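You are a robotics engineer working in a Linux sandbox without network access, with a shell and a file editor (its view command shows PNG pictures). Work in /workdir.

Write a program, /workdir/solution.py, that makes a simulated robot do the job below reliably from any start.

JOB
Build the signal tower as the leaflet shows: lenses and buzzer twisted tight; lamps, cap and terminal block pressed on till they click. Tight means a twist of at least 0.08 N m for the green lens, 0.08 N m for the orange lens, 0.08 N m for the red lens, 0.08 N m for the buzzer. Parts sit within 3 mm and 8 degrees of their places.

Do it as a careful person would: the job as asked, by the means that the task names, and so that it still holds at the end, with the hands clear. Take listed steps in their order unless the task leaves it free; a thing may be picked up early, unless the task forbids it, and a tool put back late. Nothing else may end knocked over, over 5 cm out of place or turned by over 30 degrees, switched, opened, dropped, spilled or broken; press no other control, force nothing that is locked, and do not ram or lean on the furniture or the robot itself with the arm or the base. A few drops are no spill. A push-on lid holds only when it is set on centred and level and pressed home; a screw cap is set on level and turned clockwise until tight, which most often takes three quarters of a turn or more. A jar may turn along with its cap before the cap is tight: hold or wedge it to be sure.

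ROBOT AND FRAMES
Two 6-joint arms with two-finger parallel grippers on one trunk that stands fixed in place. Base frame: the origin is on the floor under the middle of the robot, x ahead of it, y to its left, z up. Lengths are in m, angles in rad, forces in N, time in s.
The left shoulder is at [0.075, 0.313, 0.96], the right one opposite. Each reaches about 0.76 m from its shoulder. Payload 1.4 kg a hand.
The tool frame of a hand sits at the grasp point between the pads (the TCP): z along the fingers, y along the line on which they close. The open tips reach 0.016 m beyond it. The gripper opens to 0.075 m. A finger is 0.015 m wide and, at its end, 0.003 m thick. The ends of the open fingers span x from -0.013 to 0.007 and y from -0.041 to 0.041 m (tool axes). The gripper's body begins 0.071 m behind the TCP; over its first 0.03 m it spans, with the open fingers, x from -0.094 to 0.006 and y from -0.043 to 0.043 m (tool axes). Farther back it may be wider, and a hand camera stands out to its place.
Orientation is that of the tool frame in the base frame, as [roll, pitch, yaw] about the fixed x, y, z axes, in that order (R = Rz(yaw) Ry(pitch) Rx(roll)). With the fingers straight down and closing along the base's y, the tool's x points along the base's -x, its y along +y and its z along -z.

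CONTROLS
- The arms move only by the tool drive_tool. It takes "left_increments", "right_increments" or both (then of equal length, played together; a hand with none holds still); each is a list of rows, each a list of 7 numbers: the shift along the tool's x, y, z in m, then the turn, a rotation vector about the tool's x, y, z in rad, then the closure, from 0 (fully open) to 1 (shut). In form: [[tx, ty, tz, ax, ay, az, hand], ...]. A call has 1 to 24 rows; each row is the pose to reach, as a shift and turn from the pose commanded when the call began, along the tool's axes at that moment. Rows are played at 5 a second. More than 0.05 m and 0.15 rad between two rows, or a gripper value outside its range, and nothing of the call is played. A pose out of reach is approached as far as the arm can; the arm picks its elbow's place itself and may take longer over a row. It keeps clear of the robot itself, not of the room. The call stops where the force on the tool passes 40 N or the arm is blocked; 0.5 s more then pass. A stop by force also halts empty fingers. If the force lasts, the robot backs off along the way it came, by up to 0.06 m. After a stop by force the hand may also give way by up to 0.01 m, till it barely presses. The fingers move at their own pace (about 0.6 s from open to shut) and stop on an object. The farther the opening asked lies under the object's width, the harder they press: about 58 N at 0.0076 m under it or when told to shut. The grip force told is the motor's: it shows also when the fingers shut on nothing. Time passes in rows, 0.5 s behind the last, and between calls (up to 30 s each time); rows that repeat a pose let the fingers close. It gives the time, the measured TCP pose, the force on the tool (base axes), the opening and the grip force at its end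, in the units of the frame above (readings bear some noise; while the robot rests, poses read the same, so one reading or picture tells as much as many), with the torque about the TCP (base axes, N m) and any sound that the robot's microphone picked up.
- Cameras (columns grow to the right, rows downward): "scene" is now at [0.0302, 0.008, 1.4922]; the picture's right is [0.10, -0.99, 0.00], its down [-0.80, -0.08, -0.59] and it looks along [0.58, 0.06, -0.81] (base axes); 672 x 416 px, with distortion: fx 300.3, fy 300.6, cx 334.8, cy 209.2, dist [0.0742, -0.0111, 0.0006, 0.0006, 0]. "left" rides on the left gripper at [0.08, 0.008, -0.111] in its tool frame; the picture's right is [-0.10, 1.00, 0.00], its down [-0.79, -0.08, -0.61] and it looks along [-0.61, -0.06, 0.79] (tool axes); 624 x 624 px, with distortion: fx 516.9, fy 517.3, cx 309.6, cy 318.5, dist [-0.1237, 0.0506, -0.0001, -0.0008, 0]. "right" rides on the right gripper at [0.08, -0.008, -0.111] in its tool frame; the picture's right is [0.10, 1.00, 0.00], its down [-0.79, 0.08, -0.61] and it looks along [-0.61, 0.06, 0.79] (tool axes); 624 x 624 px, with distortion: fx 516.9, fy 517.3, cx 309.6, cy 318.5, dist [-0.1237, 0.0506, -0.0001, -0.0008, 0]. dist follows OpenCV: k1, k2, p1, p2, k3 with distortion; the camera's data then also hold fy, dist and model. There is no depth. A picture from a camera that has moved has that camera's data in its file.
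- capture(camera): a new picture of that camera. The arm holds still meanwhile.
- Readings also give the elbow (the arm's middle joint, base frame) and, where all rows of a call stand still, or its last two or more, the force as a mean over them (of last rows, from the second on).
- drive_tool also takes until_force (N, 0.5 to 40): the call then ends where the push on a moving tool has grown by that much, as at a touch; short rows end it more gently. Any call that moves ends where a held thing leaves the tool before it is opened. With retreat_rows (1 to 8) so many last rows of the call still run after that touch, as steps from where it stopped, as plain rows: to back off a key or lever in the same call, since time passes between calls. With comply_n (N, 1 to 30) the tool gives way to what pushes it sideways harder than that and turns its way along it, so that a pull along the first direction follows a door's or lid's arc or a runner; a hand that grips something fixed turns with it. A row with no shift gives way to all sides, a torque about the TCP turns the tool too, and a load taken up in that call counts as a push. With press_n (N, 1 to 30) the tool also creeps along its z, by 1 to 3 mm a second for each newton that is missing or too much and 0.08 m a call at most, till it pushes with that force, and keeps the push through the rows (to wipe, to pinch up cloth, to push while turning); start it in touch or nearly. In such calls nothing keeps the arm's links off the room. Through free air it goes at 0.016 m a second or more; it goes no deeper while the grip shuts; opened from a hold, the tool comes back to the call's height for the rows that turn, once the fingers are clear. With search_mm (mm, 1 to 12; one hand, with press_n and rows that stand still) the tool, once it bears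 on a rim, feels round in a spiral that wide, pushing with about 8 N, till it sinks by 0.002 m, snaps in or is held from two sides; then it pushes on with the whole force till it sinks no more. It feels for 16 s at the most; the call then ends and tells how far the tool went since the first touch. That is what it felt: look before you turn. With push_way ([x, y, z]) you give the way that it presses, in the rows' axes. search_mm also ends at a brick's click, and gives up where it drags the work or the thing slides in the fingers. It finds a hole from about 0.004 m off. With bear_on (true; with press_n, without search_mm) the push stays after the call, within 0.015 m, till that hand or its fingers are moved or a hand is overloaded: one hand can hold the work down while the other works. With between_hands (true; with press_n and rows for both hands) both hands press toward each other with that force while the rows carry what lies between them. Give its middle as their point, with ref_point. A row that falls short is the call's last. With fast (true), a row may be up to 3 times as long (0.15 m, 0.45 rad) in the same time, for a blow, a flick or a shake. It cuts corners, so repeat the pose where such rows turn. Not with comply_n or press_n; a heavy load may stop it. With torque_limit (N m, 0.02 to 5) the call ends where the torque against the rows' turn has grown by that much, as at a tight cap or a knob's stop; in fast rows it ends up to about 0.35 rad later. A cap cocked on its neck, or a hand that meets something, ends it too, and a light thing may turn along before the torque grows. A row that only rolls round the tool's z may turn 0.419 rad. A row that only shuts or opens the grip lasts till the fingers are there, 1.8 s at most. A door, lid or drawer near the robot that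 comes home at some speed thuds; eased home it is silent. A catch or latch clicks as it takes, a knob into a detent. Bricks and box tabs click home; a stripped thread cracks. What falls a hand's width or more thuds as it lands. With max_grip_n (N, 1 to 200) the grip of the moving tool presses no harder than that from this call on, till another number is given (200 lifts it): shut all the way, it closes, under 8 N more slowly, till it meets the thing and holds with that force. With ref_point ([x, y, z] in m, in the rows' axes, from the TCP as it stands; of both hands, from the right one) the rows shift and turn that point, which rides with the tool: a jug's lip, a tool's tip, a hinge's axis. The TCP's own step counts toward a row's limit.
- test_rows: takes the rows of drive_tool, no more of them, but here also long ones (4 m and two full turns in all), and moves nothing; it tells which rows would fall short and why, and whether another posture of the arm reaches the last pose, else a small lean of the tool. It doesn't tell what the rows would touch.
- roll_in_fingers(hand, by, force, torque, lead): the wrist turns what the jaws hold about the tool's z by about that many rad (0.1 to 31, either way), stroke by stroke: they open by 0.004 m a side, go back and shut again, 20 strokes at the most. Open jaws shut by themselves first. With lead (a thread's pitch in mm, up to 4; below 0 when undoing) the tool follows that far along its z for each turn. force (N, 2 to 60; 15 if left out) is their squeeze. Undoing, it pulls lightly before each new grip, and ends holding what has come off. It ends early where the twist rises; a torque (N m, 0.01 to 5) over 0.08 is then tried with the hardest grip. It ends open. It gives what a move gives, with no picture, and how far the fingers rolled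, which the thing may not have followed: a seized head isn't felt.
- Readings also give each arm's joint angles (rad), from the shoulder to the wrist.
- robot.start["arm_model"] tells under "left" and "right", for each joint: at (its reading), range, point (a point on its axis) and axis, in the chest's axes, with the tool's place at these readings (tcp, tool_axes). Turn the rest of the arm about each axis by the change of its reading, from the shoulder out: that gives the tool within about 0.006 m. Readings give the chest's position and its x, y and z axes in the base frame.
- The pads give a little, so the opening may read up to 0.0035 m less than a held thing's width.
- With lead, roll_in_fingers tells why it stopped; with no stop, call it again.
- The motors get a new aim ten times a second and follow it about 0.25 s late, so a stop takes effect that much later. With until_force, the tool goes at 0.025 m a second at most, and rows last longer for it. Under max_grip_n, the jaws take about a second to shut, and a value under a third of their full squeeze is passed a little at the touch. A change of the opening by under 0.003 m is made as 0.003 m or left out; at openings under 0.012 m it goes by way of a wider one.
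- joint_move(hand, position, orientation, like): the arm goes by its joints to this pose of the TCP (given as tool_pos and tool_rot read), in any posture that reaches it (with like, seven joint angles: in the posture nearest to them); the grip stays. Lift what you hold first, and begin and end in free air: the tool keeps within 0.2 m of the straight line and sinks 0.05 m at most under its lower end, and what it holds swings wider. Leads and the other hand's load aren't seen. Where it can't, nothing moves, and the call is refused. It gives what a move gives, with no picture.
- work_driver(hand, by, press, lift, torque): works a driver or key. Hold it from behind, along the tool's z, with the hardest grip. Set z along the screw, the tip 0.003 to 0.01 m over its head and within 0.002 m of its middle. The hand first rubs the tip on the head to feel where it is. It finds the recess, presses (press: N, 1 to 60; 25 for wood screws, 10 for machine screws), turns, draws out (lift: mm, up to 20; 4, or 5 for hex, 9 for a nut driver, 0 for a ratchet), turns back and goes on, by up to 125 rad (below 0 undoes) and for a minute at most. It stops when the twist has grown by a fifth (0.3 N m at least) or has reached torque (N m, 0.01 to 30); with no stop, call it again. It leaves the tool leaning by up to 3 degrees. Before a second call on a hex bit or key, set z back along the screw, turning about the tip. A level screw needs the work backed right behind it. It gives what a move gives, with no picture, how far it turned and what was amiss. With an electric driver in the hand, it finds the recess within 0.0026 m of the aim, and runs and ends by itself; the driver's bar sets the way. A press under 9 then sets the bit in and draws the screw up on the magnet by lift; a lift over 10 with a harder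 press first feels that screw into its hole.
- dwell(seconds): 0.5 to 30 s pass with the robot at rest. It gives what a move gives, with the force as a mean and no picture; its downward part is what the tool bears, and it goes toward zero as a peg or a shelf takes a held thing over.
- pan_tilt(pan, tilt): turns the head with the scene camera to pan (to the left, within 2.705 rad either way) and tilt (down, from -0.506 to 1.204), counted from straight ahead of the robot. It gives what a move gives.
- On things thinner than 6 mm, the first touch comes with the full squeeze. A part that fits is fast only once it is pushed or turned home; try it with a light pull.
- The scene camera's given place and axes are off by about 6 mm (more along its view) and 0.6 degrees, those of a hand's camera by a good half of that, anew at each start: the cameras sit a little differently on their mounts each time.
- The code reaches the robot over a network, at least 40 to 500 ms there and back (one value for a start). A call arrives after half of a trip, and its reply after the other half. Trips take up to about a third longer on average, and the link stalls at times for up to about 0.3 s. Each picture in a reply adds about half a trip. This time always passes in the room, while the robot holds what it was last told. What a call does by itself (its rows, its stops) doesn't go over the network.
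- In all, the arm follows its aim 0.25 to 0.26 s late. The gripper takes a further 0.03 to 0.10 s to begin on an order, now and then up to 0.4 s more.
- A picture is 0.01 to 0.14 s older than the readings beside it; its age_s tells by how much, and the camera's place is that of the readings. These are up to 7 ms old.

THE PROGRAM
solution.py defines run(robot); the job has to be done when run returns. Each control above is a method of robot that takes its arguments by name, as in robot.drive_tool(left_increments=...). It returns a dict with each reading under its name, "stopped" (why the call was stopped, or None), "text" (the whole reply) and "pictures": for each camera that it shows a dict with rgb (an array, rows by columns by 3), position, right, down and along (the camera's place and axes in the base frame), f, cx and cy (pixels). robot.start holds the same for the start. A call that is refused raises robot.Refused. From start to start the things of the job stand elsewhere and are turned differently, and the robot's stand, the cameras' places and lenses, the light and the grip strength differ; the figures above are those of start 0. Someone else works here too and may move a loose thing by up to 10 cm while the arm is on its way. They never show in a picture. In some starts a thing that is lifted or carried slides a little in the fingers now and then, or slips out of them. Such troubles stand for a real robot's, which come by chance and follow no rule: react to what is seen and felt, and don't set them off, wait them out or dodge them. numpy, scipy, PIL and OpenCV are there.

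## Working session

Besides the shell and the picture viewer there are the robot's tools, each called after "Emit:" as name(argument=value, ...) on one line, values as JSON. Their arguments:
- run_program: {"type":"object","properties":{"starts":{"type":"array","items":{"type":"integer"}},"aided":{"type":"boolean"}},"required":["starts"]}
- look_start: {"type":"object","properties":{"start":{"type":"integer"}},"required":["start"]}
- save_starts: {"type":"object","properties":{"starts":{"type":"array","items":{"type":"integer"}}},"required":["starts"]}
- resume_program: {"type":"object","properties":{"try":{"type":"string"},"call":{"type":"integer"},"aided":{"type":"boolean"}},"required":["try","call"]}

Start 0 reads:
time: 0.0
left_tool_pos: [0.2325, 0.4985, 1.0027]
left_tool_rot: [3.13, 0.0, -3.14]
left_wrist_force: [0.0, 0.2, 0.4]
left_ft_torque: [-0.02, 0.0, 0.0]
left_grip_width: 0.0749
left_grip_force: 0.0
left_joint angles: [-0.737, 0.077, 0.0, 1.656, 1.4, 1.58, -0.737]
left_elbow: [0.09, 0.3272, 1.223]
right_tool_pos: [0.286, -0.4258, 0.9646]
right_tool_rot: [-3.129, 0.002, 3.139]
right_wrist_force: [-0.2, 0.9, 0.3]
right_ft_torque: [0.02, 0.01, 0.02]
right_grip_width: 0.0749
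right_grip_force: 0.0
right_joint angles: [-0.429, 0.094, 0.0, 1.789, 1.253, 1.581, -0.429]
right_elbow: [0.1009, -0.3191, 1.2232]
chest position: [-0.0001, -0.0, 0.9601]
chest axes: [[1.0, -0.0002, 0.0], [0.0002, 1.0, 0.0], [0.0, 0.0, 1.0]]
head pan, tilt: [0.105, 0.942]
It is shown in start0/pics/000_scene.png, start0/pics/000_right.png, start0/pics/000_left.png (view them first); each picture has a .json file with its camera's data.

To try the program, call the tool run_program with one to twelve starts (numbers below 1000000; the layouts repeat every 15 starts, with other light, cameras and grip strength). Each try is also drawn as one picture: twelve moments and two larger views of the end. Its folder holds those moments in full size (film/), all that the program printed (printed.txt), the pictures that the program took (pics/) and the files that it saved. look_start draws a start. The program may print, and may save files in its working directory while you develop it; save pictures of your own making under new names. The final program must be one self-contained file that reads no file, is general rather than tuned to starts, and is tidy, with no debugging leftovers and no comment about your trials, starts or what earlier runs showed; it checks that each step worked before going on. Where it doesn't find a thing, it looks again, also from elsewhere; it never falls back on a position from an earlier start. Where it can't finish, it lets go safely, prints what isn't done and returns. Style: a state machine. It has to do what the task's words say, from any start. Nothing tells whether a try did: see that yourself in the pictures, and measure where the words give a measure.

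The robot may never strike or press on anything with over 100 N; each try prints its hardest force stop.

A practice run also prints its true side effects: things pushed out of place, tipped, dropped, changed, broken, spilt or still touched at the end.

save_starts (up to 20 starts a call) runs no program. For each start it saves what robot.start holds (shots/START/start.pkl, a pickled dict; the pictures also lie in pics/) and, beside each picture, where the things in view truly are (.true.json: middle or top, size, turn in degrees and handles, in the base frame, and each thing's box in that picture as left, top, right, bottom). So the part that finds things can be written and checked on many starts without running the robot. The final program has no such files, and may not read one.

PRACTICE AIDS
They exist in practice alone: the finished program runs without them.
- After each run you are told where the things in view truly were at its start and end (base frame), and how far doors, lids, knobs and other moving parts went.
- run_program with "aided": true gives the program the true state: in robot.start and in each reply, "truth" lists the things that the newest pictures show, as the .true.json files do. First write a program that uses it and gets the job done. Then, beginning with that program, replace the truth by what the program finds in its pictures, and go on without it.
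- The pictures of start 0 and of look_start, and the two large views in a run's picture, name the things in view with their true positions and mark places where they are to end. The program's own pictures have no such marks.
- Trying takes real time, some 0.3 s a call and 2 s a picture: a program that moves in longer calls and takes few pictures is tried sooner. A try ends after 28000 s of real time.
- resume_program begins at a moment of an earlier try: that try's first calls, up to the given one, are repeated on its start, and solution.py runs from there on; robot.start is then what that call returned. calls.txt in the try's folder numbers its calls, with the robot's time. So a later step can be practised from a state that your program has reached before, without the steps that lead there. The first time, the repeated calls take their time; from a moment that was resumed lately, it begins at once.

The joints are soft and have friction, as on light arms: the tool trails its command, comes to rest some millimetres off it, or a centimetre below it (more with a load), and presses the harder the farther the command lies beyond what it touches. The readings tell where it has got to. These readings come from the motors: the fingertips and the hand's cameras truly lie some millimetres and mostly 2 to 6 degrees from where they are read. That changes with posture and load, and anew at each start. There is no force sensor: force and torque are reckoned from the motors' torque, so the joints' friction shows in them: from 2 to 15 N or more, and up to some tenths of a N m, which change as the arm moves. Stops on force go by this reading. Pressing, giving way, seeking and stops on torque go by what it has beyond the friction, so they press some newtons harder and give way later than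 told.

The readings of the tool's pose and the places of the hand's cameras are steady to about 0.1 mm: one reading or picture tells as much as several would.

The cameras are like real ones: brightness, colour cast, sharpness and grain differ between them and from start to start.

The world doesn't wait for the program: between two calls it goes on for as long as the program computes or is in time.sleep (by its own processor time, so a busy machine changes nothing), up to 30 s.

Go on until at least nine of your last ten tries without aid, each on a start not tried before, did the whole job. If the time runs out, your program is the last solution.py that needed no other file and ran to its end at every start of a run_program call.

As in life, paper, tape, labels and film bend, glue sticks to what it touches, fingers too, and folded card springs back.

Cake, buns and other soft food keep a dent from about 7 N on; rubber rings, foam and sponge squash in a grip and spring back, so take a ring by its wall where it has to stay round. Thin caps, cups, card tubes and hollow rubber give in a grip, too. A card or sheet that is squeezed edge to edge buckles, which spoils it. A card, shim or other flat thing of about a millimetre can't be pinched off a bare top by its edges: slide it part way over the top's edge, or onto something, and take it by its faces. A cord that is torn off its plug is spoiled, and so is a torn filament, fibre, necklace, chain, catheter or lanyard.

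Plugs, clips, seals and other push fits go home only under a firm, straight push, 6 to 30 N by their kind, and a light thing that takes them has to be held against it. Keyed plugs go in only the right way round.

```bash
cd /workdir; ls -laR . | head -50; cat start0/pics/*.json; nproc; python3 -c "import cv2, scipy, numpy; print(cv2.__version__, scipy.__version__, numpy.__version__)"; pip list 2>/dev/null
```

```text
.:
total 16
drwxr-xr-x  4 agent agent 4096 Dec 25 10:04 .
drwxr-xr-x 22 root  root  4096 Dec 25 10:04 ..
drwxr-xr-x  2 agent agent 4096 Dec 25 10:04 pics
drwxr-xr-x  3 agent agent 4096 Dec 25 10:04 start0

./pics:
total 8
drwxr-xr-x 2 agent agent 4096 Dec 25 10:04 .
drwxr-xr-x 4 agent agent 4096 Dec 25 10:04 ..

./start0:
total 12
drwxr-xr-x 3 agent agent 4096 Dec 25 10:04 .
drwxr-xr-x 4 agent agent 4096 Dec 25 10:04 ..
drwxr-xr-x 2 agent agent 4096 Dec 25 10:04 pics

./start0/pics:
total 1356
drwxr-xr-x 2 agent agent   4096 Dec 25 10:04 .
drwxr-xr-x 3 agent agent   4096 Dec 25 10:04 ..
-rw-r--r-- 1 agent agent    279 Jan  1  1970 000_left.json
-rw-r--r-- 1 agent agent 434422 Jan  1  1970 000_left.png
-rw-r--r-- 1 agent agent    279 Jan  1  1970 000_right.json
-rw-r--r-- 1 agent agent 527527 Jan  1  1970 000_right.png
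-rw-r--r-- 1 agent agent    275 Jan  1  1970 000_scene.json
-rw-r--r-- 1 agent agent 399530 Jan  1  1970 000_scene.png
{"position": [0.1524, 0.5049, 1.1135], "right": [0.0977, 0.9952, 0.0118], "down": [0.7876, -0.0845, 0.6104], "along": [0.6084, -0.0503, -0.7921], "f": 516.9, "cx": 309.6, "cy": 318.5, "fy": 517.3, "dist": [-0.1237, 0.0506, -0.0001, -0.0008, 0], "model": "radial", "age_s": 0.031}{"position": [0.2049, -0.4322, 1.0754], "right": [-0.0949, 0.9954, -0.0118], "down": [0.7875, 0.0823, 0.6108], "along": [0.609, 0.0487, -0.7916], "f": 516.9, "cx": 309.6, "cy": 318.5, "fy": 517.3, "dist": [-0.1237, 0.0506, -0.0001, -0.0008, 0], "model": "radial", "age_s": 0.014}{"position": [0.0302, 0.008, 1.4922], "right": [0.1044, -0.9945, 0.0], "down": [-0.8043, -0.0845, -0.5881], "along": [0.5849, 0.0614, -0.8088], "f": 300.3, "cx": 334.8, "cy": 209.2, "fy": 300.6, "dist": [0.0742, -0.0111, 0.0006, 0.0006, 0], "model": "radial", "age_s": 0.044}2
4.12.0 1.16.1 2.3.5
```

View /workdir/start0/pics/000_scene.png

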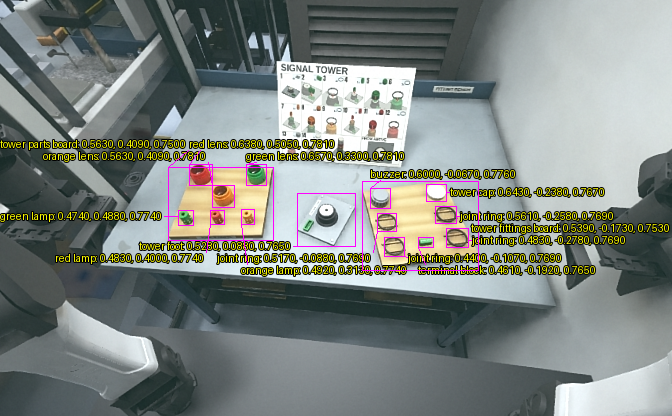

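View /workdir/start0/pics/000_right.png

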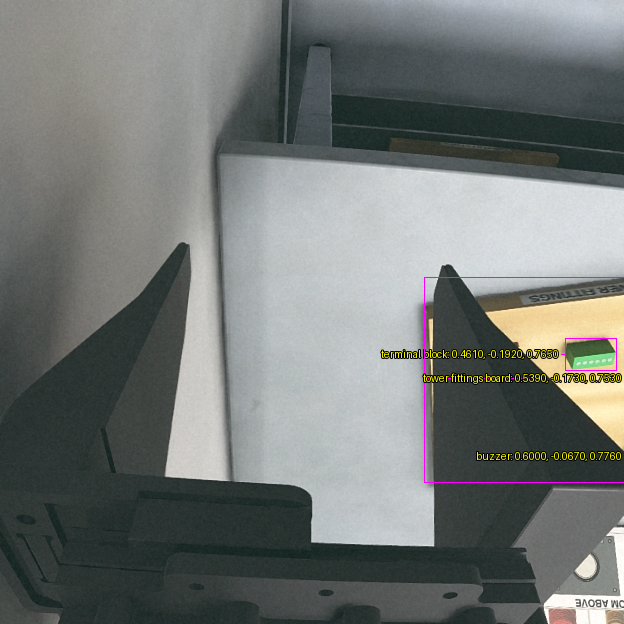

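View /workdir/start0/pics/000_left.png

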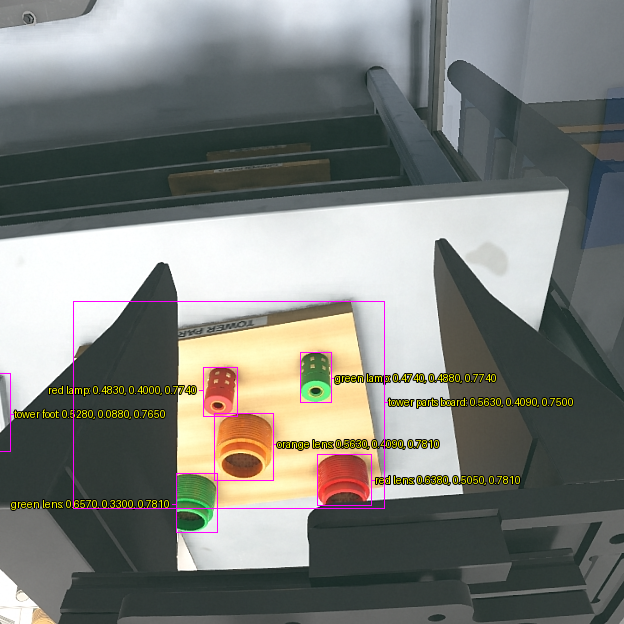

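Emit:
save_starts(starts=[0,1,2,3,4,5,6,7,8,9,10,11,12,13,14])

```text
shots/0: start.pkl, pics/000_scene.true.json, pics/000_right.true.json, pics/000_left.true.json
shots/1: start.pkl, pics/000_scene.true.json, pics/000_right.true.json, pics/000_left.true.json
shots/2: start.pkl, pics/000_scene.true.json, pics/000_right.true.json, pics/000_left.true.json
shots/3: start.pkl, pics/000_scene.true.json, pics/000_right.true.json, pics/000_left.true.json
shots/4: start.pkl, pics/000_scene.true.json, pics/000_right.true.json, pics/000_left.true.json
shots/5: start.pkl, pics/000_scene.true.json, pics/000_right.true.json, pics/000_left.true.json
shots/6: start.pkl, pics/000_scene.true.json, pics/000_right.true.json, pics/000_left.true.json
shots/7: start.pkl, pics/000_scene.true.json, pics/000_right.true.json, pics/000_left.true.json
shots/8: start.pkl, pics/000_scene.true.json, pics/000_right.true.json, pics/000_left.true.json
shots/9: start.pkl, pics/000_scene.true.json, pics/000_right.true.json, pics/000_left.true.json
shots/10: start.pkl, pics/000_scene.true.json, pics/000_right.true.json, pics/000_left.true.json
shots/11: start.pkl, pics/000_scene.true.json, pics/000_right.true.json, pics/000_left.true.json
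shots/12: start.pkl, pics/000_scene.true.json, pics/000_right.true.json, pics/000_left.true.json
shots/13: start.pkl, pics/000_scene.true.json, pics/000_right.true.json, pics/000_left.true.json
shots/14: start.pkl, pics/000_scene.true.json, pics/000_right.true.json, pics/000_left.true.json
```

```bash
cd /workdir; ls -R shots/0; cat shots/0/pics/000_scene.true.json; python3 -c "
import pickle, numpy as np
s=pickle.load(open('shots/0/start.pkl','rb'))
def show(d,ind=0):
    for k,v in d.items():
        if isinstance(v,dict): print(' '*ind,k,':'); show(v,ind+2)
        elif isinstance(v,np.ndarray) and v.size>20: print(' '*ind,k,v.shape,v.dtype)
        else: print(' '*ind,k,repr(v))
show(s)
"
```

```text
shots/0:
pics
start.pkl

shots/0/pics:
000_left.json
000_left.png
000_left.true.json
000_right.json
000_right.png
000_right.true.json
000_scene.json
000_scene.png
000_scene.true.json
{"time_s": 0.0, "things": [{"name": "tower foot", "centre": [0.528, 0.088, 0.765], "size": [0.15, 0.12, 0.051], "yaw": 159.0, "tilt": 0, "foot_top_z": [0.74, 0.791], "box": [297, 193, 355, 246]}, {"name": "joint ring", "centre": [0.44, -0.107, 0.769], "size": [0.056, 0.056, 0.005], "yaw": -76.0, "tilt": 0, "foot_top_z": [0.767, 0.772], "box": [384, 237, 404, 256]}, {"name": "joint ring", "centre": [0.483, -0.278, 0.769], "size": [0.056, 0.056, 0.005], "yaw": -76.0, "tilt": 0, "foot_top_z": [0.767, 0.772], "box": [446, 228, 468, 247]}, {"name": "joint ring", "centre": [0.517, -0.088, 0.769], "size": [0.056, 0.056, 0.005], "yaw": -76.0, "tilt": 0, "foot_top_z": [0.767, 0.772], "box": [377, 213, 396, 231]}, {"name": "joint ring", "centre": [0.561, -0.258, 0.769], "size": [0.056, 0.056, 0.005], "yaw": -76.0, "tilt": 0, "foot_top_z": [0.767, 0.772], "box": [435, 206, 456, 223]}, {"name": "green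 lamp", "centre": [0.474, 0.488, 0.774], "size": [0.026, 0.026, 0.046], "yaw": -84.0, "tilt": 0, "foot_top_z": [0.751, 0.797], "box": [178, 210, 193, 225]}, {"name": "green lens", "centre": [0.657, 0.33, 0.781], "size": [0.056, 0.056, 0.043], "yaw": -84.0, "tilt": 0, "foot_top_z": [0.76, 0.803], "box": [246, 164, 266, 185]}, {"name": "orange lamp", "centre": [0.492, 0.313, 0.774], "size": [0.026, 0.026, 0.046], "yaw": -84.0, "tilt": 0, "foot_top_z": [0.751, 0.797], "box": [241, 209, 254, 224]}, {"name": "orange lens", "centre": [0.563, 0.409, 0.781], "size": [0.056, 0.056, 0.043], "yaw": -84.0, "tilt": 0, "foot_top_z": [0.76, 0.803], "box": [212, 185, 234, 207]}, {"name": "red lamp", "centre": [0.483, 0.4, 0.774], "size": [0.026, 0.026, 0.046], "yaw": -84.0, "tilt": 0, "foot_top_z": [0.751, 0.797], "box": [210, 210, 224, 224]}, {"name": "red lens", "centre": [0.638, 0.505, 0.781], "size": [0.056, 0.056, 0.043], "yaw": -84.0, "tilt": 0, "foot_top_z": [0.76, 0.803], "box": [189, 164, 212, 185]}, {"name": "buzzer", "centre": [0.6, -0.067, 0.776], "size": [0.056, 0.056, 0.032], "yaw": -76.0, "tilt": 0, "foot_top_z": [0.76, 0.792], "box": [370, 188, 390, 208]}, {"name": "tower cap", "centre": [0.643, -0.238, 0.767], "size": [0.056, 0.056, 0.014], "yaw": -76.0, "tilt": 0, "foot_top_z": [0.76, 0.774], "box": [426, 184, 446, 201]}, {"name": "terminal block", "centre": [0.461, -0.192, 0.765], "size": [0.034, 0.014, 0.026], "yaw": -76.0, "tilt": 0, "foot_top_z": [0.752, 0.778], "box": [418, 237, 433, 247]}, {"name": "tower fittings board", "centre": [0.539, -0.173, 0.753], "size": [0.26, 0.26, 0.027], "yaw": -76.0, "tilt": 0, "foot_top_z": [0.74, 0.767], "box": [362, 181, 478, 270]}, {"name": "tower parts board", "centre": [0.563, 0.409, 0.75], "size": [0.26, 0.26, 0.02], "yaw": -84.0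, "tilt": 0, "foot_top_z": [0.74, 0.76], "box": [168, 167, 273, 240]}]} stopped None
 text 'time: 0.0\nleft_tool_pos: [0.2325, 0.4985, 1.0027]\nleft_tool_rot: [3.13, 0.0, -3.14]\nleft_wrist_force: [0.0, 0.2, 0.4]\nleft_ft_torque: [-0.02, 0.0, 0.0]\nleft_grip_width: 0.0749\nleft_grip_force: 0.0\nleft_joint angles: [-0.737, 0.077, 0.0, 1.656, 1.4, 1.58, -0.737]\nleft_elbow: [0.09, 0.3272, 1.223]\nright_tool_pos: [0.286, -0.4258, 0.9646]\nright_tool_rot: [-3.129, 0.002, 3.139]\nright_wrist_force: [-0.2, 0.9, 0.3]\nright_ft_torque: [0.02, 0.01, 0.02]\nright_grip_width: 0.0749\nright_grip_force: 0.0\nright_joint angles: [-0.429, 0.094, 0.0, 1.789, 1.253, 1.581, -0.429]\nright_elbow: [0.1009, -0.3191, 1.2232]\nchest position: [-0.0001, -0.0, 0.9601]\nchest axes: [[1.0, -0.0002, 0.0], [0.0002, 1.0, 0.0], [0.0, 0.0, 1.0]]\nhead pan, tilt: [0.105, 0.942]'
 time 0.0
 left_tool_pos [0.2325, 0.4985, 1.0027]
 left_tool_rot [3.13, 0.0, -3.14]
 left_wrist_force [0.0, 0.2, 0.4]
 left_ft_torque [-0.02, 0.0, 0.0]
 left_grip_width 0.0749
 left_grip_force 0.0
 left_joint angles [-0.737, 0.077, 0.0, 1.656, 1.4, 1.58, -0.737]
 left_elbow [0.09, 0.3272, 1.223]
 right_tool_pos [0.286, -0.4258, 0.9646]
 right_tool_rot [-3.129, 0.002, 3.139]
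 right_wrist_force [-0.2, 0.9, 0.3]
 right_ft_torque [0.02, 0.01, 0.02]
 right_grip_width 0.0749
 right_grip_force 0.0
 right_joint angles [-0.429, 0.094, 0.0, 1.789, 1.253, 1.581, -0.429]
 right_elbow [0.1009, -0.3191, 1.2232]
 chest position [-0.0001, -0.0, 0.9601]
 chest axes [[1.0, -0.0002, 0.0], [0.0002, 1.0, 0.0], [0.0, 0.0, 1.0]]
 head pan, tilt [0.105, 0.942]
 pictures :
   scene :
     position array([0.0302, 0.008 , 1.4922])
     right array([ 0.1044, -0.9945,  0.    ])
     down array([-0.8043, -0.0845, -0.5881])
     along array([ 0.5849,  0.0614, -0.8088])
     f 300.3
     cx 334.8
     cy 209.2
     fy 300.6
     dist array([ 0.0742, -0.0111,  0.0006,  0.0006,  0.    ])
     model 'radial'
     age_s 0.044
     rgb (416, 672, 3) uint8
   right :
     position array([ 0.2049, -0.4322,  1.0754])
     right array([-0.0949,  0.9954, -0.0118])
     down array([0.7875, 0.0823, 0.6108])
     along array([ 0.609 ,  0.0487, -0.7916])
     f 516.9
     cx 309.6
     cy 318.5
     fy 517.3
     dist array([-1.237e-01,  5.060e-02, -1.000e-04, -8.000e-04,  0.000e+00])
     model 'radial'
     age_s 0.014
     rgb (624, 624, 3) uint8
   left :
     position array([0.1524, 0.5049, 1.1135])
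     right array([0.0977, 0.9952, 0.0118])
     down array([ 0.7876, -0.0845,  0.6104])
     along array([ 0.6084, -0.0503, -0.7921])
     f 516.9
     cx 309.6
     cy 318.5
     fy 517.3
     dist array([-1.237e-01,  5.060e-02, -1.000e-04, -8.000e-04,  0.000e+00])
     model 'radial'
     age_s 0.031
     rgb (624, 624, 3) uint8
 arm_model :
   left :
     at [-0.73723, 0.07627, 0.0, 1.65649, 1.40045, 1.57952, -0.73583]
     range [[-2.58309, 3.01942], [-1.53589, 2.05949], [0.0, 0.0], [0.03491, 3.05433], [-1.53589, 1.53589], [0.03491, 3.10669], [-2.05949, 2.05949]]
     point [[0.06, 0.3, -0.0409], [0.0748, 0.3134, 0.0], [0.0748, 0.3134, 0.0], [0.0897, 0.327, 0.2632], [0.2759, 0.496, 0.2829], [0.3056, 0.523, 0.2093], [0.2764, 0.4969, 0.1736]]
     axis [[0.0, 0.0, -1.0], [-0.6722, 0.7403, 0.0], [0.0, 0.0, 0.0], [-0.6722, 0.7403, 0.0], [-0.6722, 0.7403, 0.0], [0.7403, 0.6722, 0.0084], [-0.0004, -0.0121, 0.9999]]
     slides [False, False, False, False, False, False, False]
     tcp [0.2324, 0.4984, 0.0426]
     tool_axes [[-1.0, -0.0015, -0.0004], [-0.0015, 0.9999, 0.0121], [0.0004, 0.0121, -0.9999]]
   right :
     at [-0.43005, 0.09425, 0.0, 1.78844, 1.25262, 1.58092, -0.42918]
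     range [[-2.58309, 3.01942], [-1.53589, 2.05949], [0.0, 0.0], [0.03491, 3.05433], [-1.53589, 1.53589], [0.03491, 3.10669], [-2.05949, 2.05949]]
     point [[0.06, -0.3, -0.0409], [0.0782, -0.3083, 0.0], [0.0782, -0.3083, 0.0], [0.1008, -0.3187, 0.2628], [0.3295, -0.4236, 0.2447], [0.3658, -0.4403, 0.171], [0.3299, -0.4242, 0.1354]]
     axis [[0.0, 0.0, 1.0], [0.4169, 0.9089, 0.0], [0.0, 0.0, 0.0], [0.4169, 0.9089, 0.0], [0.4169, 0.9089, 0.0], [-0.9089, 0.4169, -0.0062], [0.0014, -0.0118, -0.9999]]
     slides [False, False, False, False, False, False, False]
     tcp [0.2861, -0.4257, 0.0044]
     tool_axes [[-1.0, 0.0009, -0.0014], [0.0009, 0.9999, -0.0118], [0.0014, -0.0118, -0.9999]]
```

```bash
cd /workdir; mkdir -p tmp; python3 -c "
import pickle, numpy as np, cv2, json
ims=[]
for i in range(15):
    s=pickle.load(open(f'shots/{i}/start.pkl','rb'))
    ims.append(s['pictures']['scene']['rgb'][:,:,::-1])
    t=json.load(open(f'shots/{i}/pics/000_scene.true.json'))
    print(i, s['head pan, tilt'], s['left_tool_pos'], s['right_tool_pos'], s['pictures']['scene']['position'])
    for th in t['things']:
        print('   ',th['name'],th['centre'],th['size'],th['yaw'],th['foot_top_z'])
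ims.append(ims[0]*0)
for k in range(2):
  rows=[np.hstack(ims[8*k+2*j:8*k+2*j+2]) for j in range(4)]
  cv2.imwrite(f'tmp/all{k}.png',np.vstack(rows))
"
```

```text
0 [0.105, 0.942] [0.2325, 0.4985, 1.0027] [0.286, -0.4258, 0.9646] [0.0302 0.008  1.4922]
    tower foot [0.528, 0.088, 0.765] [0.15, 0.12, 0.051] 159.0 [0.74, 0.791]
    joint ring [0.44, -0.107, 0.769] [0.056, 0.056, 0.005] -76.0 [0.767, 0.772]
    joint ring [0.483, -0.278, 0.769] [0.056, 0.056, 0.005] -76.0 [0.767, 0.772]
    joint ring [0.517, -0.088, 0.769] [0.056, 0.056, 0.005] -76.0 [0.767, 0.772]
    joint ring [0.561, -0.258, 0.769] [0.056, 0.056, 0.005] -76.0 [0.767, 0.772]
    green lamp [0.474, 0.488, 0.774] [0.026, 0.026, 0.046] -84.0 [0.751, 0.797]
    green lens [0.657, 0.33, 0.781] [0.056, 0.056, 0.043] -84.0 [0.76, 0.803]
    orange lamp [0.492, 0.313, 0.774] [0.026, 0.026, 0.046] -84.0 [0.751, 0.797]
    orange lens [0.563, 0.409, 0.781] [0.056, 0.056, 0.043] -84.0 [0.76, 0.803]
    red lamp [0.483, 0.4, 0.774] [0.026, 0.026, 0.046] -84.0 [0.751, 0.797]
    red lens [0.638, 0.505, 0.781] [0.056, 0.056, 0.043] -84.0 [0.76, 0.803]
    buzzer [0.6, -0.067, 0.776] [0.056, 0.056, 0.032] -76.0 [0.76, 0.792]
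    tower cap [0.643, -0.238, 0.767] [0.056, 0.056, 0.014] -76.0 [0.76, 0.774]
    terminal block [0.461, -0.192, 0.765] [0.034, 0.014, 0.026] -76.0 [0.752, 0.778]
    tower fittings board [0.539, -0.173, 0.753] [0.26, 0.26, 0.027] -76.0 [0.74, 0.767]
    tower parts board [0.563, 0.409, 0.75] [0.26, 0.26, 0.02] -84.0 [0.74, 0.76]
1 [0.094, 1.033] [0.3257, 0.2222, 1.0072] [0.2823, -0.4396, 0.9665] [0.0243 0.0067 1.4855]
    tower foot [0.527, 0.091, 0.765] [0.15, 0.12, 0.051] -75.0 [0.74, 0.791]
    joint ring [0.362, -0.21, 0.769] [0.056, 0.056, 0.005] -63.0 [0.767, 0.772]
    joint ring [0.441, -0.367, 0.769] [0.056, 0.056, 0.005] -63.0 [0.767, 0.772]
    joint ring [0.433, -0.174, 0.769] [0.056, 0.056, 0.005] -63.0 [0.767, 0.772]
    joint ring [0.512, -0.331, 0.769] [0.056, 0.056, 0.005] -63.0 [0.767, 0.772]
    green lamp [0.384, 0.463, 0.774] [0.026, 0.026, 0.046] -91.0 [0.751, 0.797]
    green lens [0.546, 0.285, 0.781] [0.056, 0.056, 0.043] -91.0 [0.76, 0.803]
    orange lamp [0.381, 0.287, 0.774] [0.026, 0.026, 0.046] -91.0 [0.751, 0.797]
    orange lens [0.462, 0.374, 0.781] [0.056, 0.056, 0.043] -91.0 [0.76, 0.803]
    red lamp [0.382, 0.375, 0.774] [0.026, 0.026, 0.046] -91.0 [0.751, 0.797]
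    red lens [0.549, 0.46, 0.781] [0.056, 0.056, 0.043] -91.0 [0.76, 0.803]
    buzzer [0.509, -0.136, 0.776] [0.056, 0.056, 0.032] -63.0 [0.76, 0.792]
    tower cap [0.588, -0.293, 0.767] [0.056, 0.056, 0.014] -63.0 [0.76, 0.774]
    terminal block [0.401, -0.288, 0.765] [0.034, 0.014, 0.026] -63.0 [0.752, 0.778]
    tower parts board [0.462, 0.374, 0.75] [0.26, 0.26, 0.02] -91.0 [0.74, 0.76]
    tower fittings board [0.473, -0.252, 0.753] [0.26, 0.26, 0.027] -63.0 [0.74, 0.767]
2 [0.091, 1.031] [0.2553, 0.4693, 0.9656] [0.3088, -0.1248, 0.9663] [0.0244 0.0064 1.4856]
    tower foot [0.506, 0.043, 0.765] [0.15, 0.12, 0.051] -104.0 [0.74, 0.791]
    joint ring [0.382, -0.191, 0.769] [0.056, 0.056, 0.005] -74.0 [0.767, 0.772]
    joint ring [0.429, -0.36, 0.769] [0.056, 0.056, 0.005] -74.0 [0.767, 0.772]
    joint ring [0.46, -0.169, 0.769] [0.056, 0.056, 0.005] -74.0 [0.767, 0.772]
    joint ring [0.506, -0.339, 0.769] [0.056, 0.056, 0.005] -74.0 [0.767, 0.772]
    green lamp [0.382, 0.385, 0.774] [0.026, 0.026, 0.046] -91.0 [0.751, 0.797]
    green lens [0.545, 0.206, 0.781] [0.056, 0.056, 0.043] -91.0 [0.76, 0.803]
    orange lamp [0.38, 0.209, 0.774] [0.026, 0.026, 0.046] -91.0 [0.751, 0.797]
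    orange lens [0.461, 0.295, 0.781] [0.056, 0.056, 0.043] -91.0 [0.76, 0.803]
    red lamp [0.381, 0.297, 0.774] [0.026, 0.026, 0.046] -91.0 [0.751, 0.797]
    red lens [0.547, 0.382, 0.781] [0.056, 0.056, 0.043] -91.0 [0.76, 0.803]
    buzzer [0.541, -0.146, 0.776] [0.056, 0.056, 0.032] -74.0 [0.76, 0.792]
    tower cap [0.588, -0.316, 0.767] [0.056, 0.056, 0.014] -74.0 [0.76, 0.774]
    terminal block [0.406, -0.275, 0.765] [0.034, 0.014, 0.026] -74.0 [0.752, 0.778]
    tower fittings board [0.483, -0.254, 0.753] [0.26, 0.26, 0.027] -74.0 [0.74, 0.767]
    tower parts board [0.461, 0.295, 0.75] [0.26, 0.26, 0.02] -91.0 [0.74, 0.76]
3 [-0.065, 1.005] [0.2971, 0.153, 1.0226] [0.3463, -0.1877, 0.966] [ 0.0263 -0.0047  1.4875]
    tower foot [0.555, 0.013, 0.765] [0.15, 0.12, 0.051] -5.0 [0.74, 0.791]
    joint ring [0.363, -0.243, 0.769] [0.056, 0.056, 0.005] -66.0 [0.767, 0.772]
    joint ring [0.433, -0.404, 0.769] [0.056, 0.056, 0.005] -66.0 [0.767, 0.772]
    joint ring [0.436, -0.211, 0.769] [0.056, 0.056, 0.005] -66.0 [0.767, 0.772]
    joint ring [0.506, -0.373, 0.769] [0.056, 0.056, 0.005] -66.0 [0.767, 0.772]
    green lamp [0.463, 0.366, 0.774] [0.026, 0.026, 0.046] -85.0 [0.751, 0.797]
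    green lens [0.641, 0.204, 0.781] [0.056, 0.056, 0.043] -85.0 [0.76, 0.803]
    orange lamp [0.477, 0.19, 0.774] [0.026, 0.026, 0.046] -85.0 [0.751, 0.797]
    red lamp [0.47, 0.278, 0.774] [0.026, 0.026, 0.046] -85.0 [0.751, 0.797]
    red lens [0.627, 0.379, 0.781] [0.056, 0.056, 0.043] -85.0 [0.76, 0.803]
    buzzer [0.514, -0.177, 0.776] [0.056, 0.056, 0.032] -66.0 [0.76, 0.792]
    terminal block [0.398, -0.324, 0.765] [0.034, 0.014, 0.026] -66.0 [0.752, 0.778]
    tower fittings board [0.471, -0.292, 0.753] [0.26, 0.26, 0.027] -66.0 [0.74, 0.767]
    tower parts board [0.549, 0.285, 0.75] [0.26, 0.26, 0.02] -85.0 [0.74, 0.76]
4 [0.215, 1.052] [0.2236, 0.5037, 0.9657] [0.3221, -0.0896, 0.9661] [0.0216 0.0148 1.4841]
    tower foot [0.422, 0.141, 0.765] [0.15, 0.12, 0.051] 67.0 [0.74, 0.791]
    joint ring [0.407, -0.098, 0.769] [0.056, 0.056, 0.005] -107.0 [0.767, 0.772]
    joint ring [0.356, -0.266, 0.769] [0.056, 0.056, 0.005] -107.0 [0.767, 0.772]
    joint ring [0.483, -0.121, 0.769] [0.056, 0.056, 0.005] -107.0 [0.767, 0.772]
    joint ring [0.433, -0.289, 0.769] [0.056, 0.056, 0.005] -107.0 [0.767, 0.772]
    green lamp [0.397, 0.518, 0.774] [0.026, 0.026, 0.046] -97.0 [0.751, 0.797]
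    green lens [0.54, 0.324, 0.781] [0.056, 0.056, 0.043] -97.0 [0.76, 0.803]
    orange lamp [0.376, 0.343, 0.774] [0.026, 0.026, 0.046] -97.0 [0.751, 0.797]
    orange lens [0.466, 0.421, 0.781] [0.056, 0.056, 0.043] -97.0 [0.76, 0.803]
    red lamp [0.387, 0.431, 0.774] [0.026, 0.026, 0.046] -97.0 [0.751, 0.797]
    red lens [0.561, 0.498, 0.781] [0.056, 0.056, 0.043] -97.0 [0.76, 0.803]
    buzzer [0.565, -0.145, 0.776] [0.056, 0.056, 0.032] -107.0 [0.76, 0.792]
    tower cap [0.514, -0.314, 0.767] [0.056, 0.056, 0.014] -107.0 [0.76, 0.774]
    terminal block [0.382, -0.182, 0.765] [0.034, 0.014, 0.026] -107.0 [0.752, 0.778]
    tower fittings board [0.458, -0.205, 0.753] [0.26, 0.26, 0.027] -107.0 [0.74, 0.767]
    tower parts board [0.466, 0.421, 0.75] [0.26, 0.26, 0.02] -97.0 [0.74, 0.76]
5 [0.096, 0.965] [0.309, 0.2459, 1.015] [0.3058, -0.3814, 0.963] [0.0288 0.0072 1.4905]
    tower foot [0.502, 0.197, 0.765] [0.15, 0.12, 0.051] 89.0 [0.74, 0.791]
    joint ring [0.355, 0.052, 0.769] [0.056, 0.056, 0.005] -99.0 [0.767, 0.772]
    joint ring [0.327, -0.122, 0.769] [0.056, 0.056, 0.005] -99.0 [0.767, 0.772]
    joint ring [0.434, 0.039, 0.769] [0.056, 0.056, 0.005] -99.0 [0.767, 0.772]
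    joint ring [0.406, -0.134, 0.769] [0.056, 0.056, 0.005] -99.0 [0.767, 0.772]
    green lamp [0.418, 0.546, 0.774] [0.026, 0.026, 0.046] -89.0 [0.751, 0.797]
    green lens [0.585, 0.371, 0.781] [0.056, 0.056, 0.043] -89.0 [0.76, 0.803]
    orange lamp [0.42, 0.37, 0.774] [0.026, 0.026, 0.046] -89.0 [0.751, 0.797]
    orange lens [0.499, 0.458, 0.781] [0.056, 0.056, 0.043] -89.0 [0.76, 0.803]
    red lamp [0.419, 0.458, 0.774] [0.026, 0.026, 0.046] -89.0 [0.751, 0.797]
    red lens [0.583, 0.547, 0.781] [0.056, 0.056, 0.043] -89.0 [0.76, 0.803]
    buzzer [0.518, 0.026, 0.776] [0.056, 0.056, 0.032] -99.0 [0.76, 0.792]
    tower cap [0.49, -0.148, 0.767] [0.056, 0.056, 0.014] -99.0 [0.76, 0.774]
    terminal block [0.341, -0.035, 0.765] [0.034, 0.014, 0.026] -99.0 [0.752, 0.778]
    tower parts board [0.499, 0.458, 0.75] [0.26, 0.26, 0.02] -89.0 [0.74, 0.76]
    tower fittings board [0.42, -0.048, 0.753] [0.26, 0.26, 0.027] -99.0 [0.74, 0.767]
6 [-0.059, 0.881] [0.3176, 0.1001, 0.9667] [0.2583, -0.4636, 1.008] [ 0.0342 -0.0047  1.497 ]
    tower foot [0.521, 0.022, 0.765] [0.15, 0.12, 0.051] 3.0 [0.74, 0.791]
    joint ring [0.415, -0.26, 0.769] [0.056, 0.056, 0.005] -76.0 [0.767, 0.772]
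    joint ring [0.459, -0.431, 0.769] [0.056, 0.056, 0.005] -76.0 [0.767, 0.772]
    joint ring [0.493, -0.24, 0.769] [0.056, 0.056, 0.005] -76.0 [0.767, 0.772]
    joint ring [0.537, -0.411, 0.769] [0.056, 0.056, 0.005] -76.0 [0.767, 0.772]
    green lamp [0.453, 0.415, 0.774] [0.026, 0.026, 0.046] -102.0 [0.751, 0.797]
    green lens [0.576, 0.207, 0.781] [0.056, 0.056, 0.043] -102.0 [0.76, 0.803]
    orange lamp [0.415, 0.243, 0.774] [0.026, 0.026, 0.046] -102.0 [0.751, 0.797]
    orange lens [0.512, 0.311, 0.781] [0.056, 0.056, 0.043] -102.0 [0.76, 0.803]
    red lamp [0.434, 0.329, 0.774] [0.026, 0.026, 0.046] -102.0 [0.751, 0.797]
    red lens [0.614, 0.379, 0.781] [0.056, 0.056, 0.043] -102.0 [0.76, 0.803]
    buzzer [0.575, -0.219, 0.776] [0.056, 0.056, 0.032] -76.0 [0.76, 0.792]
    tower cap [0.619, -0.39, 0.767] [0.056, 0.056, 0.014] -76.0 [0.76, 0.774]
    terminal block [0.437, -0.345, 0.765] [0.034, 0.014, 0.026] -76.0 [0.752, 0.778]
    tower parts board [0.512, 0.311, 0.75] [0.26, 0.26, 0.02] -102.0 [0.74, 0.76]
    tower fittings board [0.515, -0.325, 0.753] [0.26, 0.26, 0.027] -76.0 [0.74, 0.767]
7 [-0.161, 0.888] [0.2545, 0.4685, 1.0093] [0.3096, -0.1257, 1.0011] [ 0.0329 -0.0127  1.4964]
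    tower foot [0.522, 0.024, 0.765] [0.15, 0.12, 0.051] -128.0 [0.74, 0.791]
    joint ring [0.451, -0.171, 0.769] [0.056, 0.056, 0.005] -94.0 [0.767, 0.772]
    joint ring [0.439, -0.347, 0.769] [0.056, 0.056, 0.005] -94.0 [0.767, 0.772]
    joint ring [0.531, -0.177, 0.769] [0.056, 0.056, 0.005] -94.0 [0.767, 0.772]
    joint ring [0.518, -0.352, 0.769] [0.056, 0.056, 0.005] -94.0 [0.767, 0.772]
    green lamp [0.426, 0.4, 0.774] [0.026, 0.026, 0.046] -71.0 [0.751, 0.797]
    green lens [0.639, 0.287, 0.781] [0.056, 0.056, 0.043] -71.0 [0.76, 0.803]
    orange lamp [0.483, 0.233, 0.774] [0.026, 0.026, 0.046] -71.0 [0.751, 0.797]
    orange lens [0.53, 0.343, 0.781] [0.056, 0.056, 0.043] -71.0 [0.76, 0.803]
    red lamp [0.455, 0.317, 0.774] [0.026, 0.026, 0.046] -71.0 [0.751, 0.797]
    red lens [0.582, 0.453, 0.781] [0.056, 0.056, 0.043] -71.0 [0.76, 0.803]
    buzzer [0.616, -0.183, 0.776] [0.056, 0.056, 0.032] -94.0 [0.76, 0.792]
    tower cap [0.604, -0.358, 0.767] [0.056, 0.056, 0.014] -94.0 [0.76, 0.774]
    terminal block [0.445, -0.259, 0.765] [0.034, 0.014, 0.026] -94.0 [0.752, 0.778]
    tower fittings board [0.525, -0.265, 0.753] [0.26, 0.26, 0.027] -94.0 [0.74, 0.767]
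    tower parts board [0.53, 0.343, 0.75] [0.26, 0.26, 0.02] -71.0 [0.74, 0.76]
8 [0.099, 1.045] [0.2796, 0.1822, 1.0252] [0.3126, -0.11, 0.966] [0.0234 0.0069 1.4846]
    tower foot [0.471, 0.026, 0.765] [0.15, 0.12, 0.051] -178.0 [0.74, 0.791]
    joint ring [0.313, -0.171, 0.769] [0.056, 0.056, 0.005] -87.0 [0.767, 0.772]
    joint ring [0.324, -0.347, 0.769] [0.056, 0.056, 0.005] -87.0 [0.767, 0.772]
    joint ring [0.393, -0.166, 0.769] [0.056, 0.056, 0.005] -87.0 [0.767, 0.772]
    joint ring [0.403, -0.342, 0.769] [0.056, 0.056, 0.005] -87.0 [0.767, 0.772]
    green lamp [0.326, 0.44, 0.774] [0.026, 0.026, 0.046] -72.0 [0.751, 0.797]
    green lens [0.537, 0.324, 0.781] [0.056, 0.056, 0.043] -72.0 [0.76, 0.803]
    orange lamp [0.38, 0.273, 0.774] [0.026, 0.026, 0.046] -72.0 [0.751, 0.797]
    orange lens [0.429, 0.381, 0.781] [0.056, 0.056, 0.043] -72.0 [0.76, 0.803]
    red lamp [0.353, 0.356, 0.774] [0.026, 0.026, 0.046] -72.0 [0.751, 0.797]
    red lens [0.482, 0.491, 0.781] [0.056, 0.056, 0.043] -72.0 [0.76, 0.803]
    buzzer [0.477, -0.161, 0.776] [0.056, 0.056, 0.032] -87.0 [0.76, 0.792]
    tower cap [0.488, -0.337, 0.767] [0.056, 0.056, 0.014] -87.0 [0.76, 0.774]
    terminal block [0.318, -0.259, 0.765] [0.034, 0.014, 0.026] -87.0 [0.752, 0.778]
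    tower fittings board [0.398, -0.254, 0.753] [0.26, 0.26, 0.027] -87.0 [0.74, 0.767]
    tower parts board [0.429, 0.381, 0.75] [0.26, 0.26, 0.02] -72.0 [0.74, 0.76]
9 [0.147, 1.121] [0.3118, 0.118, 0.9667] [0.3033, -0.1405, 0.9665] [0.0175 0.0094 1.4796]
    tower foot [0.517, -0.036, 0.765] [0.15, 0.12, 0.051] -157.0 [0.74, 0.791]
    joint ring [0.366, -0.216, 0.769] [0.056, 0.056, 0.005] -104.0 [0.767, 0.772]
    joint ring [0.323, -0.387, 0.769] [0.056, 0.056, 0.005] -104.0 [0.767, 0.772]
    joint ring [0.444, -0.236, 0.769] [0.056, 0.056, 0.005] -104.0 [0.767, 0.772]
    joint ring [0.4, -0.406, 0.769] [0.056, 0.056, 0.005] -104.0 [0.767, 0.772]
    green lamp [0.378, 0.309, 0.774] [0.026, 0.026, 0.046] -82.0 [0.751, 0.797]
    green lens [0.566, 0.158, 0.781] [0.056, 0.056, 0.043] -82.0 [0.76, 0.803]
    orange lamp [0.402, 0.135, 0.774] [0.026, 0.026, 0.046] -82.0 [0.751, 0.797]
    orange lens [0.469, 0.233, 0.781] [0.056, 0.056, 0.043] -82.0 [0.76, 0.803]
    red lamp [0.39, 0.222, 0.774] [0.026, 0.026, 0.046] -82.0 [0.751, 0.797]
    red lens [0.541, 0.332, 0.781] [0.056, 0.056, 0.043] -82.0 [0.76, 0.803]
    buzzer [0.526, -0.257, 0.776] [0.056, 0.056, 0.032] -104.0 [0.76, 0.792]
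    tower cap [0.483, -0.427, 0.767] [0.056, 0.056, 0.014] -104.0 [0.76, 0.774]
    terminal block [0.345, -0.301, 0.765] [0.034, 0.014, 0.026] -104.0 [0.752, 0.778]
    tower parts board [0.469, 0.233, 0.75] [0.26, 0.26, 0.02] -82.0 [0.74, 0.76]
    tower fittings board [0.422, -0.321, 0.753] [0.26, 0.26, 0.027] -104.0 [0.74, 0.767]
10 [0.417, 1.066] [0.2953, 0.3341, 0.9663] [0.2715, -0.0043, 0.965] [0.0163 0.0276 1.4831]
    tower foot [0.438, 0.162, 0.765] [0.15, 0.12, 0.051] -89.0 [0.74, 0.791]
    joint ring [0.32, 0.011, 0.769] [0.056, 0.056, 0.005] -89.0 [0.767, 0.772]
    joint ring [0.323, -0.165, 0.769] [0.056, 0.056, 0.005] -89.0 [0.767, 0.772]
    joint ring [0.4, 0.012, 0.769] [0.056, 0.056, 0.005] -89.0 [0.767, 0.772]
    joint ring [0.403, -0.164, 0.769] [0.056, 0.056, 0.005] -89.0 [0.767, 0.772]
    green lamp [0.321, 0.561, 0.774] [0.026, 0.026, 0.046] -77.0 [0.751, 0.797]
    green lens [0.522, 0.427, 0.781] [0.056, 0.056, 0.043] -77.0 [0.76, 0.803]
    orange lamp [0.361, 0.39, 0.774] [0.026, 0.026, 0.046] -77.0 [0.751, 0.797]
    orange lens [0.419, 0.494, 0.781] [0.056, 0.056, 0.043] -77.0 [0.76, 0.803]
    red lamp [0.341, 0.476, 0.774] [0.026, 0.026, 0.046] -77.0 [0.751, 0.797]
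    red lens [0.482, 0.599, 0.781] [0.056, 0.056, 0.043] -77.0 [0.76, 0.803]
    buzzer [0.485, 0.013, 0.776] [0.056, 0.056, 0.032] -89.0 [0.76, 0.792]
    tower cap [0.487, -0.163, 0.767] [0.056, 0.056, 0.014] -89.0 [0.76, 0.774]
    terminal block [0.321, -0.077, 0.765] [0.034, 0.014, 0.026] -89.0 [0.752, 0.778]
    tower fittings board [0.401, -0.076, 0.753] [0.26, 0.26, 0.027] -89.0 [0.74, 0.767]
    tower parts board [0.419, 0.494, 0.75] [0.26, 0.26, 0.02] -77.0 [0.74, 0.76]
11 [0.082, 0.991] [0.3488, 0.183, 0.966] [0.2594, -0.0823, 0.9912] [0.0272 0.006  1.4885]
    tower foot [0.57, 0.077, 0.765] [0.15, 0.12, 0.051] -40.0 [0.74, 0.791]
    joint ring [0.375, -0.14, 0.769] [0.056, 0.056, 0.005] -85.0 [0.767, 0.772]
    joint ring [0.391, -0.315, 0.769] [0.056, 0.056, 0.005] -85.0 [0.767, 0.772]
    joint ring [0.455, -0.133, 0.769] [0.056, 0.056, 0.005] -85.0 [0.767, 0.772]
    joint ring [0.471, -0.308, 0.769] [0.056, 0.056, 0.005] -85.0 [0.767, 0.772]
    green lamp [0.457, 0.472, 0.774] [0.026, 0.026, 0.046] -86.0 [0.751, 0.797]
    green lens [0.634, 0.309, 0.781] [0.056, 0.056, 0.043] -86.0 [0.76, 0.803]
    orange lamp [0.47, 0.297, 0.774] [0.026, 0.026, 0.046] -86.0 [0.751, 0.797]
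    orange lens [0.543, 0.39, 0.781] [0.056, 0.056, 0.043] -86.0 [0.76, 0.803]
    red lamp [0.463, 0.385, 0.774] [0.026, 0.026, 0.046] -86.0 [0.751, 0.797]
    red lens [0.621, 0.484, 0.781] [0.056, 0.056, 0.043] -86.0 [0.76, 0.803]
    buzzer [0.539, -0.125, 0.776] [0.056, 0.056, 0.032] -85.0 [0.76, 0.792]
    tower cap [0.555, -0.3, 0.767] [0.056, 0.056, 0.014] -85.0 [0.76, 0.774]
    terminal block [0.383, -0.228, 0.765] [0.034, 0.014, 0.026] -85.0 [0.752, 0.778]
    tower fittings board [0.463, -0.22, 0.753] [0.26, 0.26, 0.027] -85.0 [0.74, 0.767]
    tower parts board [0.543, 0.39, 0.75] [0.26, 0.26, 0.02] -86.0 [0.74, 0.76]
12 [0.129, 0.984] [0.2351, 0.4903, 1.0193] [0.2695, -0.0437, 0.9657] [0.0273 0.0096 1.489 ]
    tower foot [0.477, 0.096, 0.765] [0.15, 0.12, 0.051] -41.0 [0.74, 0.791]
    joint ring [0.485, -0.115, 0.769] [0.056, 0.056, 0.005] -109.0 [0.767, 0.772]
    joint ring [0.427, -0.281, 0.769] [0.056, 0.056, 0.005] -109.0 [0.767, 0.772]
    joint ring [0.561, -0.141, 0.769] [0.056, 0.056, 0.005] -109.0 [0.767, 0.772]
    joint ring [0.503, -0.307, 0.769] [0.056, 0.056, 0.005] -109.0 [0.767, 0.772]
    green lamp [0.468, 0.518, 0.774] [0.026, 0.026, 0.046] -95.0 [0.751, 0.797]
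    green lens [0.618, 0.329, 0.781] [0.056, 0.056, 0.043] -95.0 [0.76, 0.803]
    orange lamp [0.453, 0.342, 0.774] [0.026, 0.026, 0.046] -95.0 [0.751, 0.797]
    orange lens [0.54, 0.423, 0.781] [0.056, 0.056, 0.043] -95.0 [0.76, 0.803]
    red lamp [0.461, 0.43, 0.774] [0.026, 0.026, 0.046] -95.0 [0.751, 0.797]
    red lens [0.632, 0.504, 0.781] [0.056, 0.056, 0.043] -95.0 [0.76, 0.803]
    buzzer [0.641, -0.169, 0.776] [0.056, 0.056, 0.032] -109.0 [0.76, 0.792]
    tower cap [0.584, -0.335, 0.767] [0.056, 0.056, 0.014] -109.0 [0.76, 0.774]
    terminal block [0.456, -0.198, 0.765] [0.034, 0.014, 0.026] -109.0 [0.752, 0.778]
    tower fittings board [0.532, -0.224, 0.753] [0.26, 0.26, 0.027] -109.0 [0.74, 0.767]
    tower parts board [0.54, 0.423, 0.75] [0.26, 0.26, 0.02] -95.0 [0.74, 0.76]
13 [-0.194, 1.004] [0.2613, 0.4668, 1.016] [0.2612, -0.4604, 0.9648] [ 0.0252 -0.014   1.4875]
    tower foot [0.57, 0.03, 0.765] [0.15, 0.12, 0.051] 36.0 [0.74, 0.791]
    joint ring [0.464, -0.145, 0.769] [0.056, 0.056, 0.005] -113.0 [0.767, 0.772]
    joint ring [0.394, -0.306, 0.769] [0.056, 0.056, 0.005] -113.0 [0.767, 0.772]
    joint ring [0.538, -0.177, 0.769] [0.056, 0.056, 0.005] -113.0 [0.767, 0.772]
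    joint ring [0.468, -0.338, 0.769] [0.056, 0.056, 0.005] -113.0 [0.767, 0.772]
    green lamp [0.421, 0.371, 0.774] [0.026, 0.026, 0.046] -79.0 [0.751, 0.797]
    green lens [0.617, 0.231, 0.781] [0.056, 0.056, 0.043] -79.0 [0.76, 0.803]
    orange lamp [0.455, 0.199, 0.774] [0.026, 0.026, 0.046] -79.0 [0.751, 0.797]
    orange lens [0.517, 0.3, 0.781] [0.056, 0.056, 0.043] -79.0 [0.76, 0.803]
    red lamp [0.438, 0.285, 0.774] [0.026, 0.026, 0.046] -79.0 [0.751, 0.797]
    red lens [0.583, 0.403, 0.781] [0.056, 0.056, 0.043] -79.0 [0.76, 0.803]
    buzzer [0.615, -0.21, 0.776] [0.056, 0.056, 0.032] -113.0 [0.76, 0.792]
    tower cap [0.545, -0.372, 0.767] [0.056, 0.056, 0.014] -113.0 [0.76, 0.774]
    terminal block [0.429, -0.225, 0.765] [0.034, 0.014, 0.026] -113.0 [0.752, 0.778]
    tower fittings board [0.502, -0.257, 0.753] [0.26, 0.26, 0.027] -113.0 [0.74, 0.767]
    tower parts board [0.517, 0.3, 0.75] [0.26, 0.26, 0.02] -79.0 [0.74, 0.76]
14 [0.223, 1.016] [0.2039, 0.5169, 0.966] [0.299, -0.394, 0.9611] [0.024  0.016  1.4868]
    tower foot [0.488, 0.16, 0.765] [0.15, 0.12, 0.051] 161.0 [0.74, 0.791]
    joint ring [0.334, -0.022, 0.769] [0.056, 0.056, 0.005] -89.0 [0.767, 0.772]
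    joint ring [0.337, -0.197, 0.769] [0.056, 0.056, 0.005] -89.0 [0.767, 0.772]
    joint ring [0.414, -0.02, 0.769] [0.056, 0.056, 0.005] -89.0 [0.767, 0.772]
    joint ring [0.417, -0.196, 0.769] [0.056, 0.056, 0.005] -89.0 [0.767, 0.772]
    green lamp [0.365, 0.51, 0.774] [0.026, 0.026, 0.046] -84.0 [0.751, 0.797]
    green lens [0.548, 0.353, 0.781] [0.056, 0.056, 0.043] -84.0 [0.76, 0.803]
    orange lamp [0.384, 0.335, 0.774] [0.026, 0.026, 0.046] -84.0 [0.751, 0.797]
    orange lens [0.454, 0.431, 0.781] [0.056, 0.056, 0.043] -84.0 [0.76, 0.803]
    red lamp [0.374, 0.422, 0.774] [0.026, 0.026, 0.046] -84.0 [0.751, 0.797]
    red lens [0.529, 0.528, 0.781] [0.056, 0.056, 0.043] -84.0 [0.76, 0.803]
    buzzer [0.499, -0.018, 0.776] [0.056, 0.056, 0.032] -89.0 [0.76, 0.792]
    tower cap [0.502, -0.194, 0.767] [0.056, 0.056, 0.014] -89.0 [0.76, 0.774]
    terminal block [0.335, -0.109, 0.765] [0.034, 0.014, 0.026] -89.0 [0.752, 0.778]
    tower parts board [0.454, 0.431, 0.75] [0.26, 0.26, 0.02] -84.0 [0.74, 0.76]
    tower fittings board [0.415, -0.108, 0.753] [0.26, 0.26, 0.027] -89.0 [0.74, 0.767]
```

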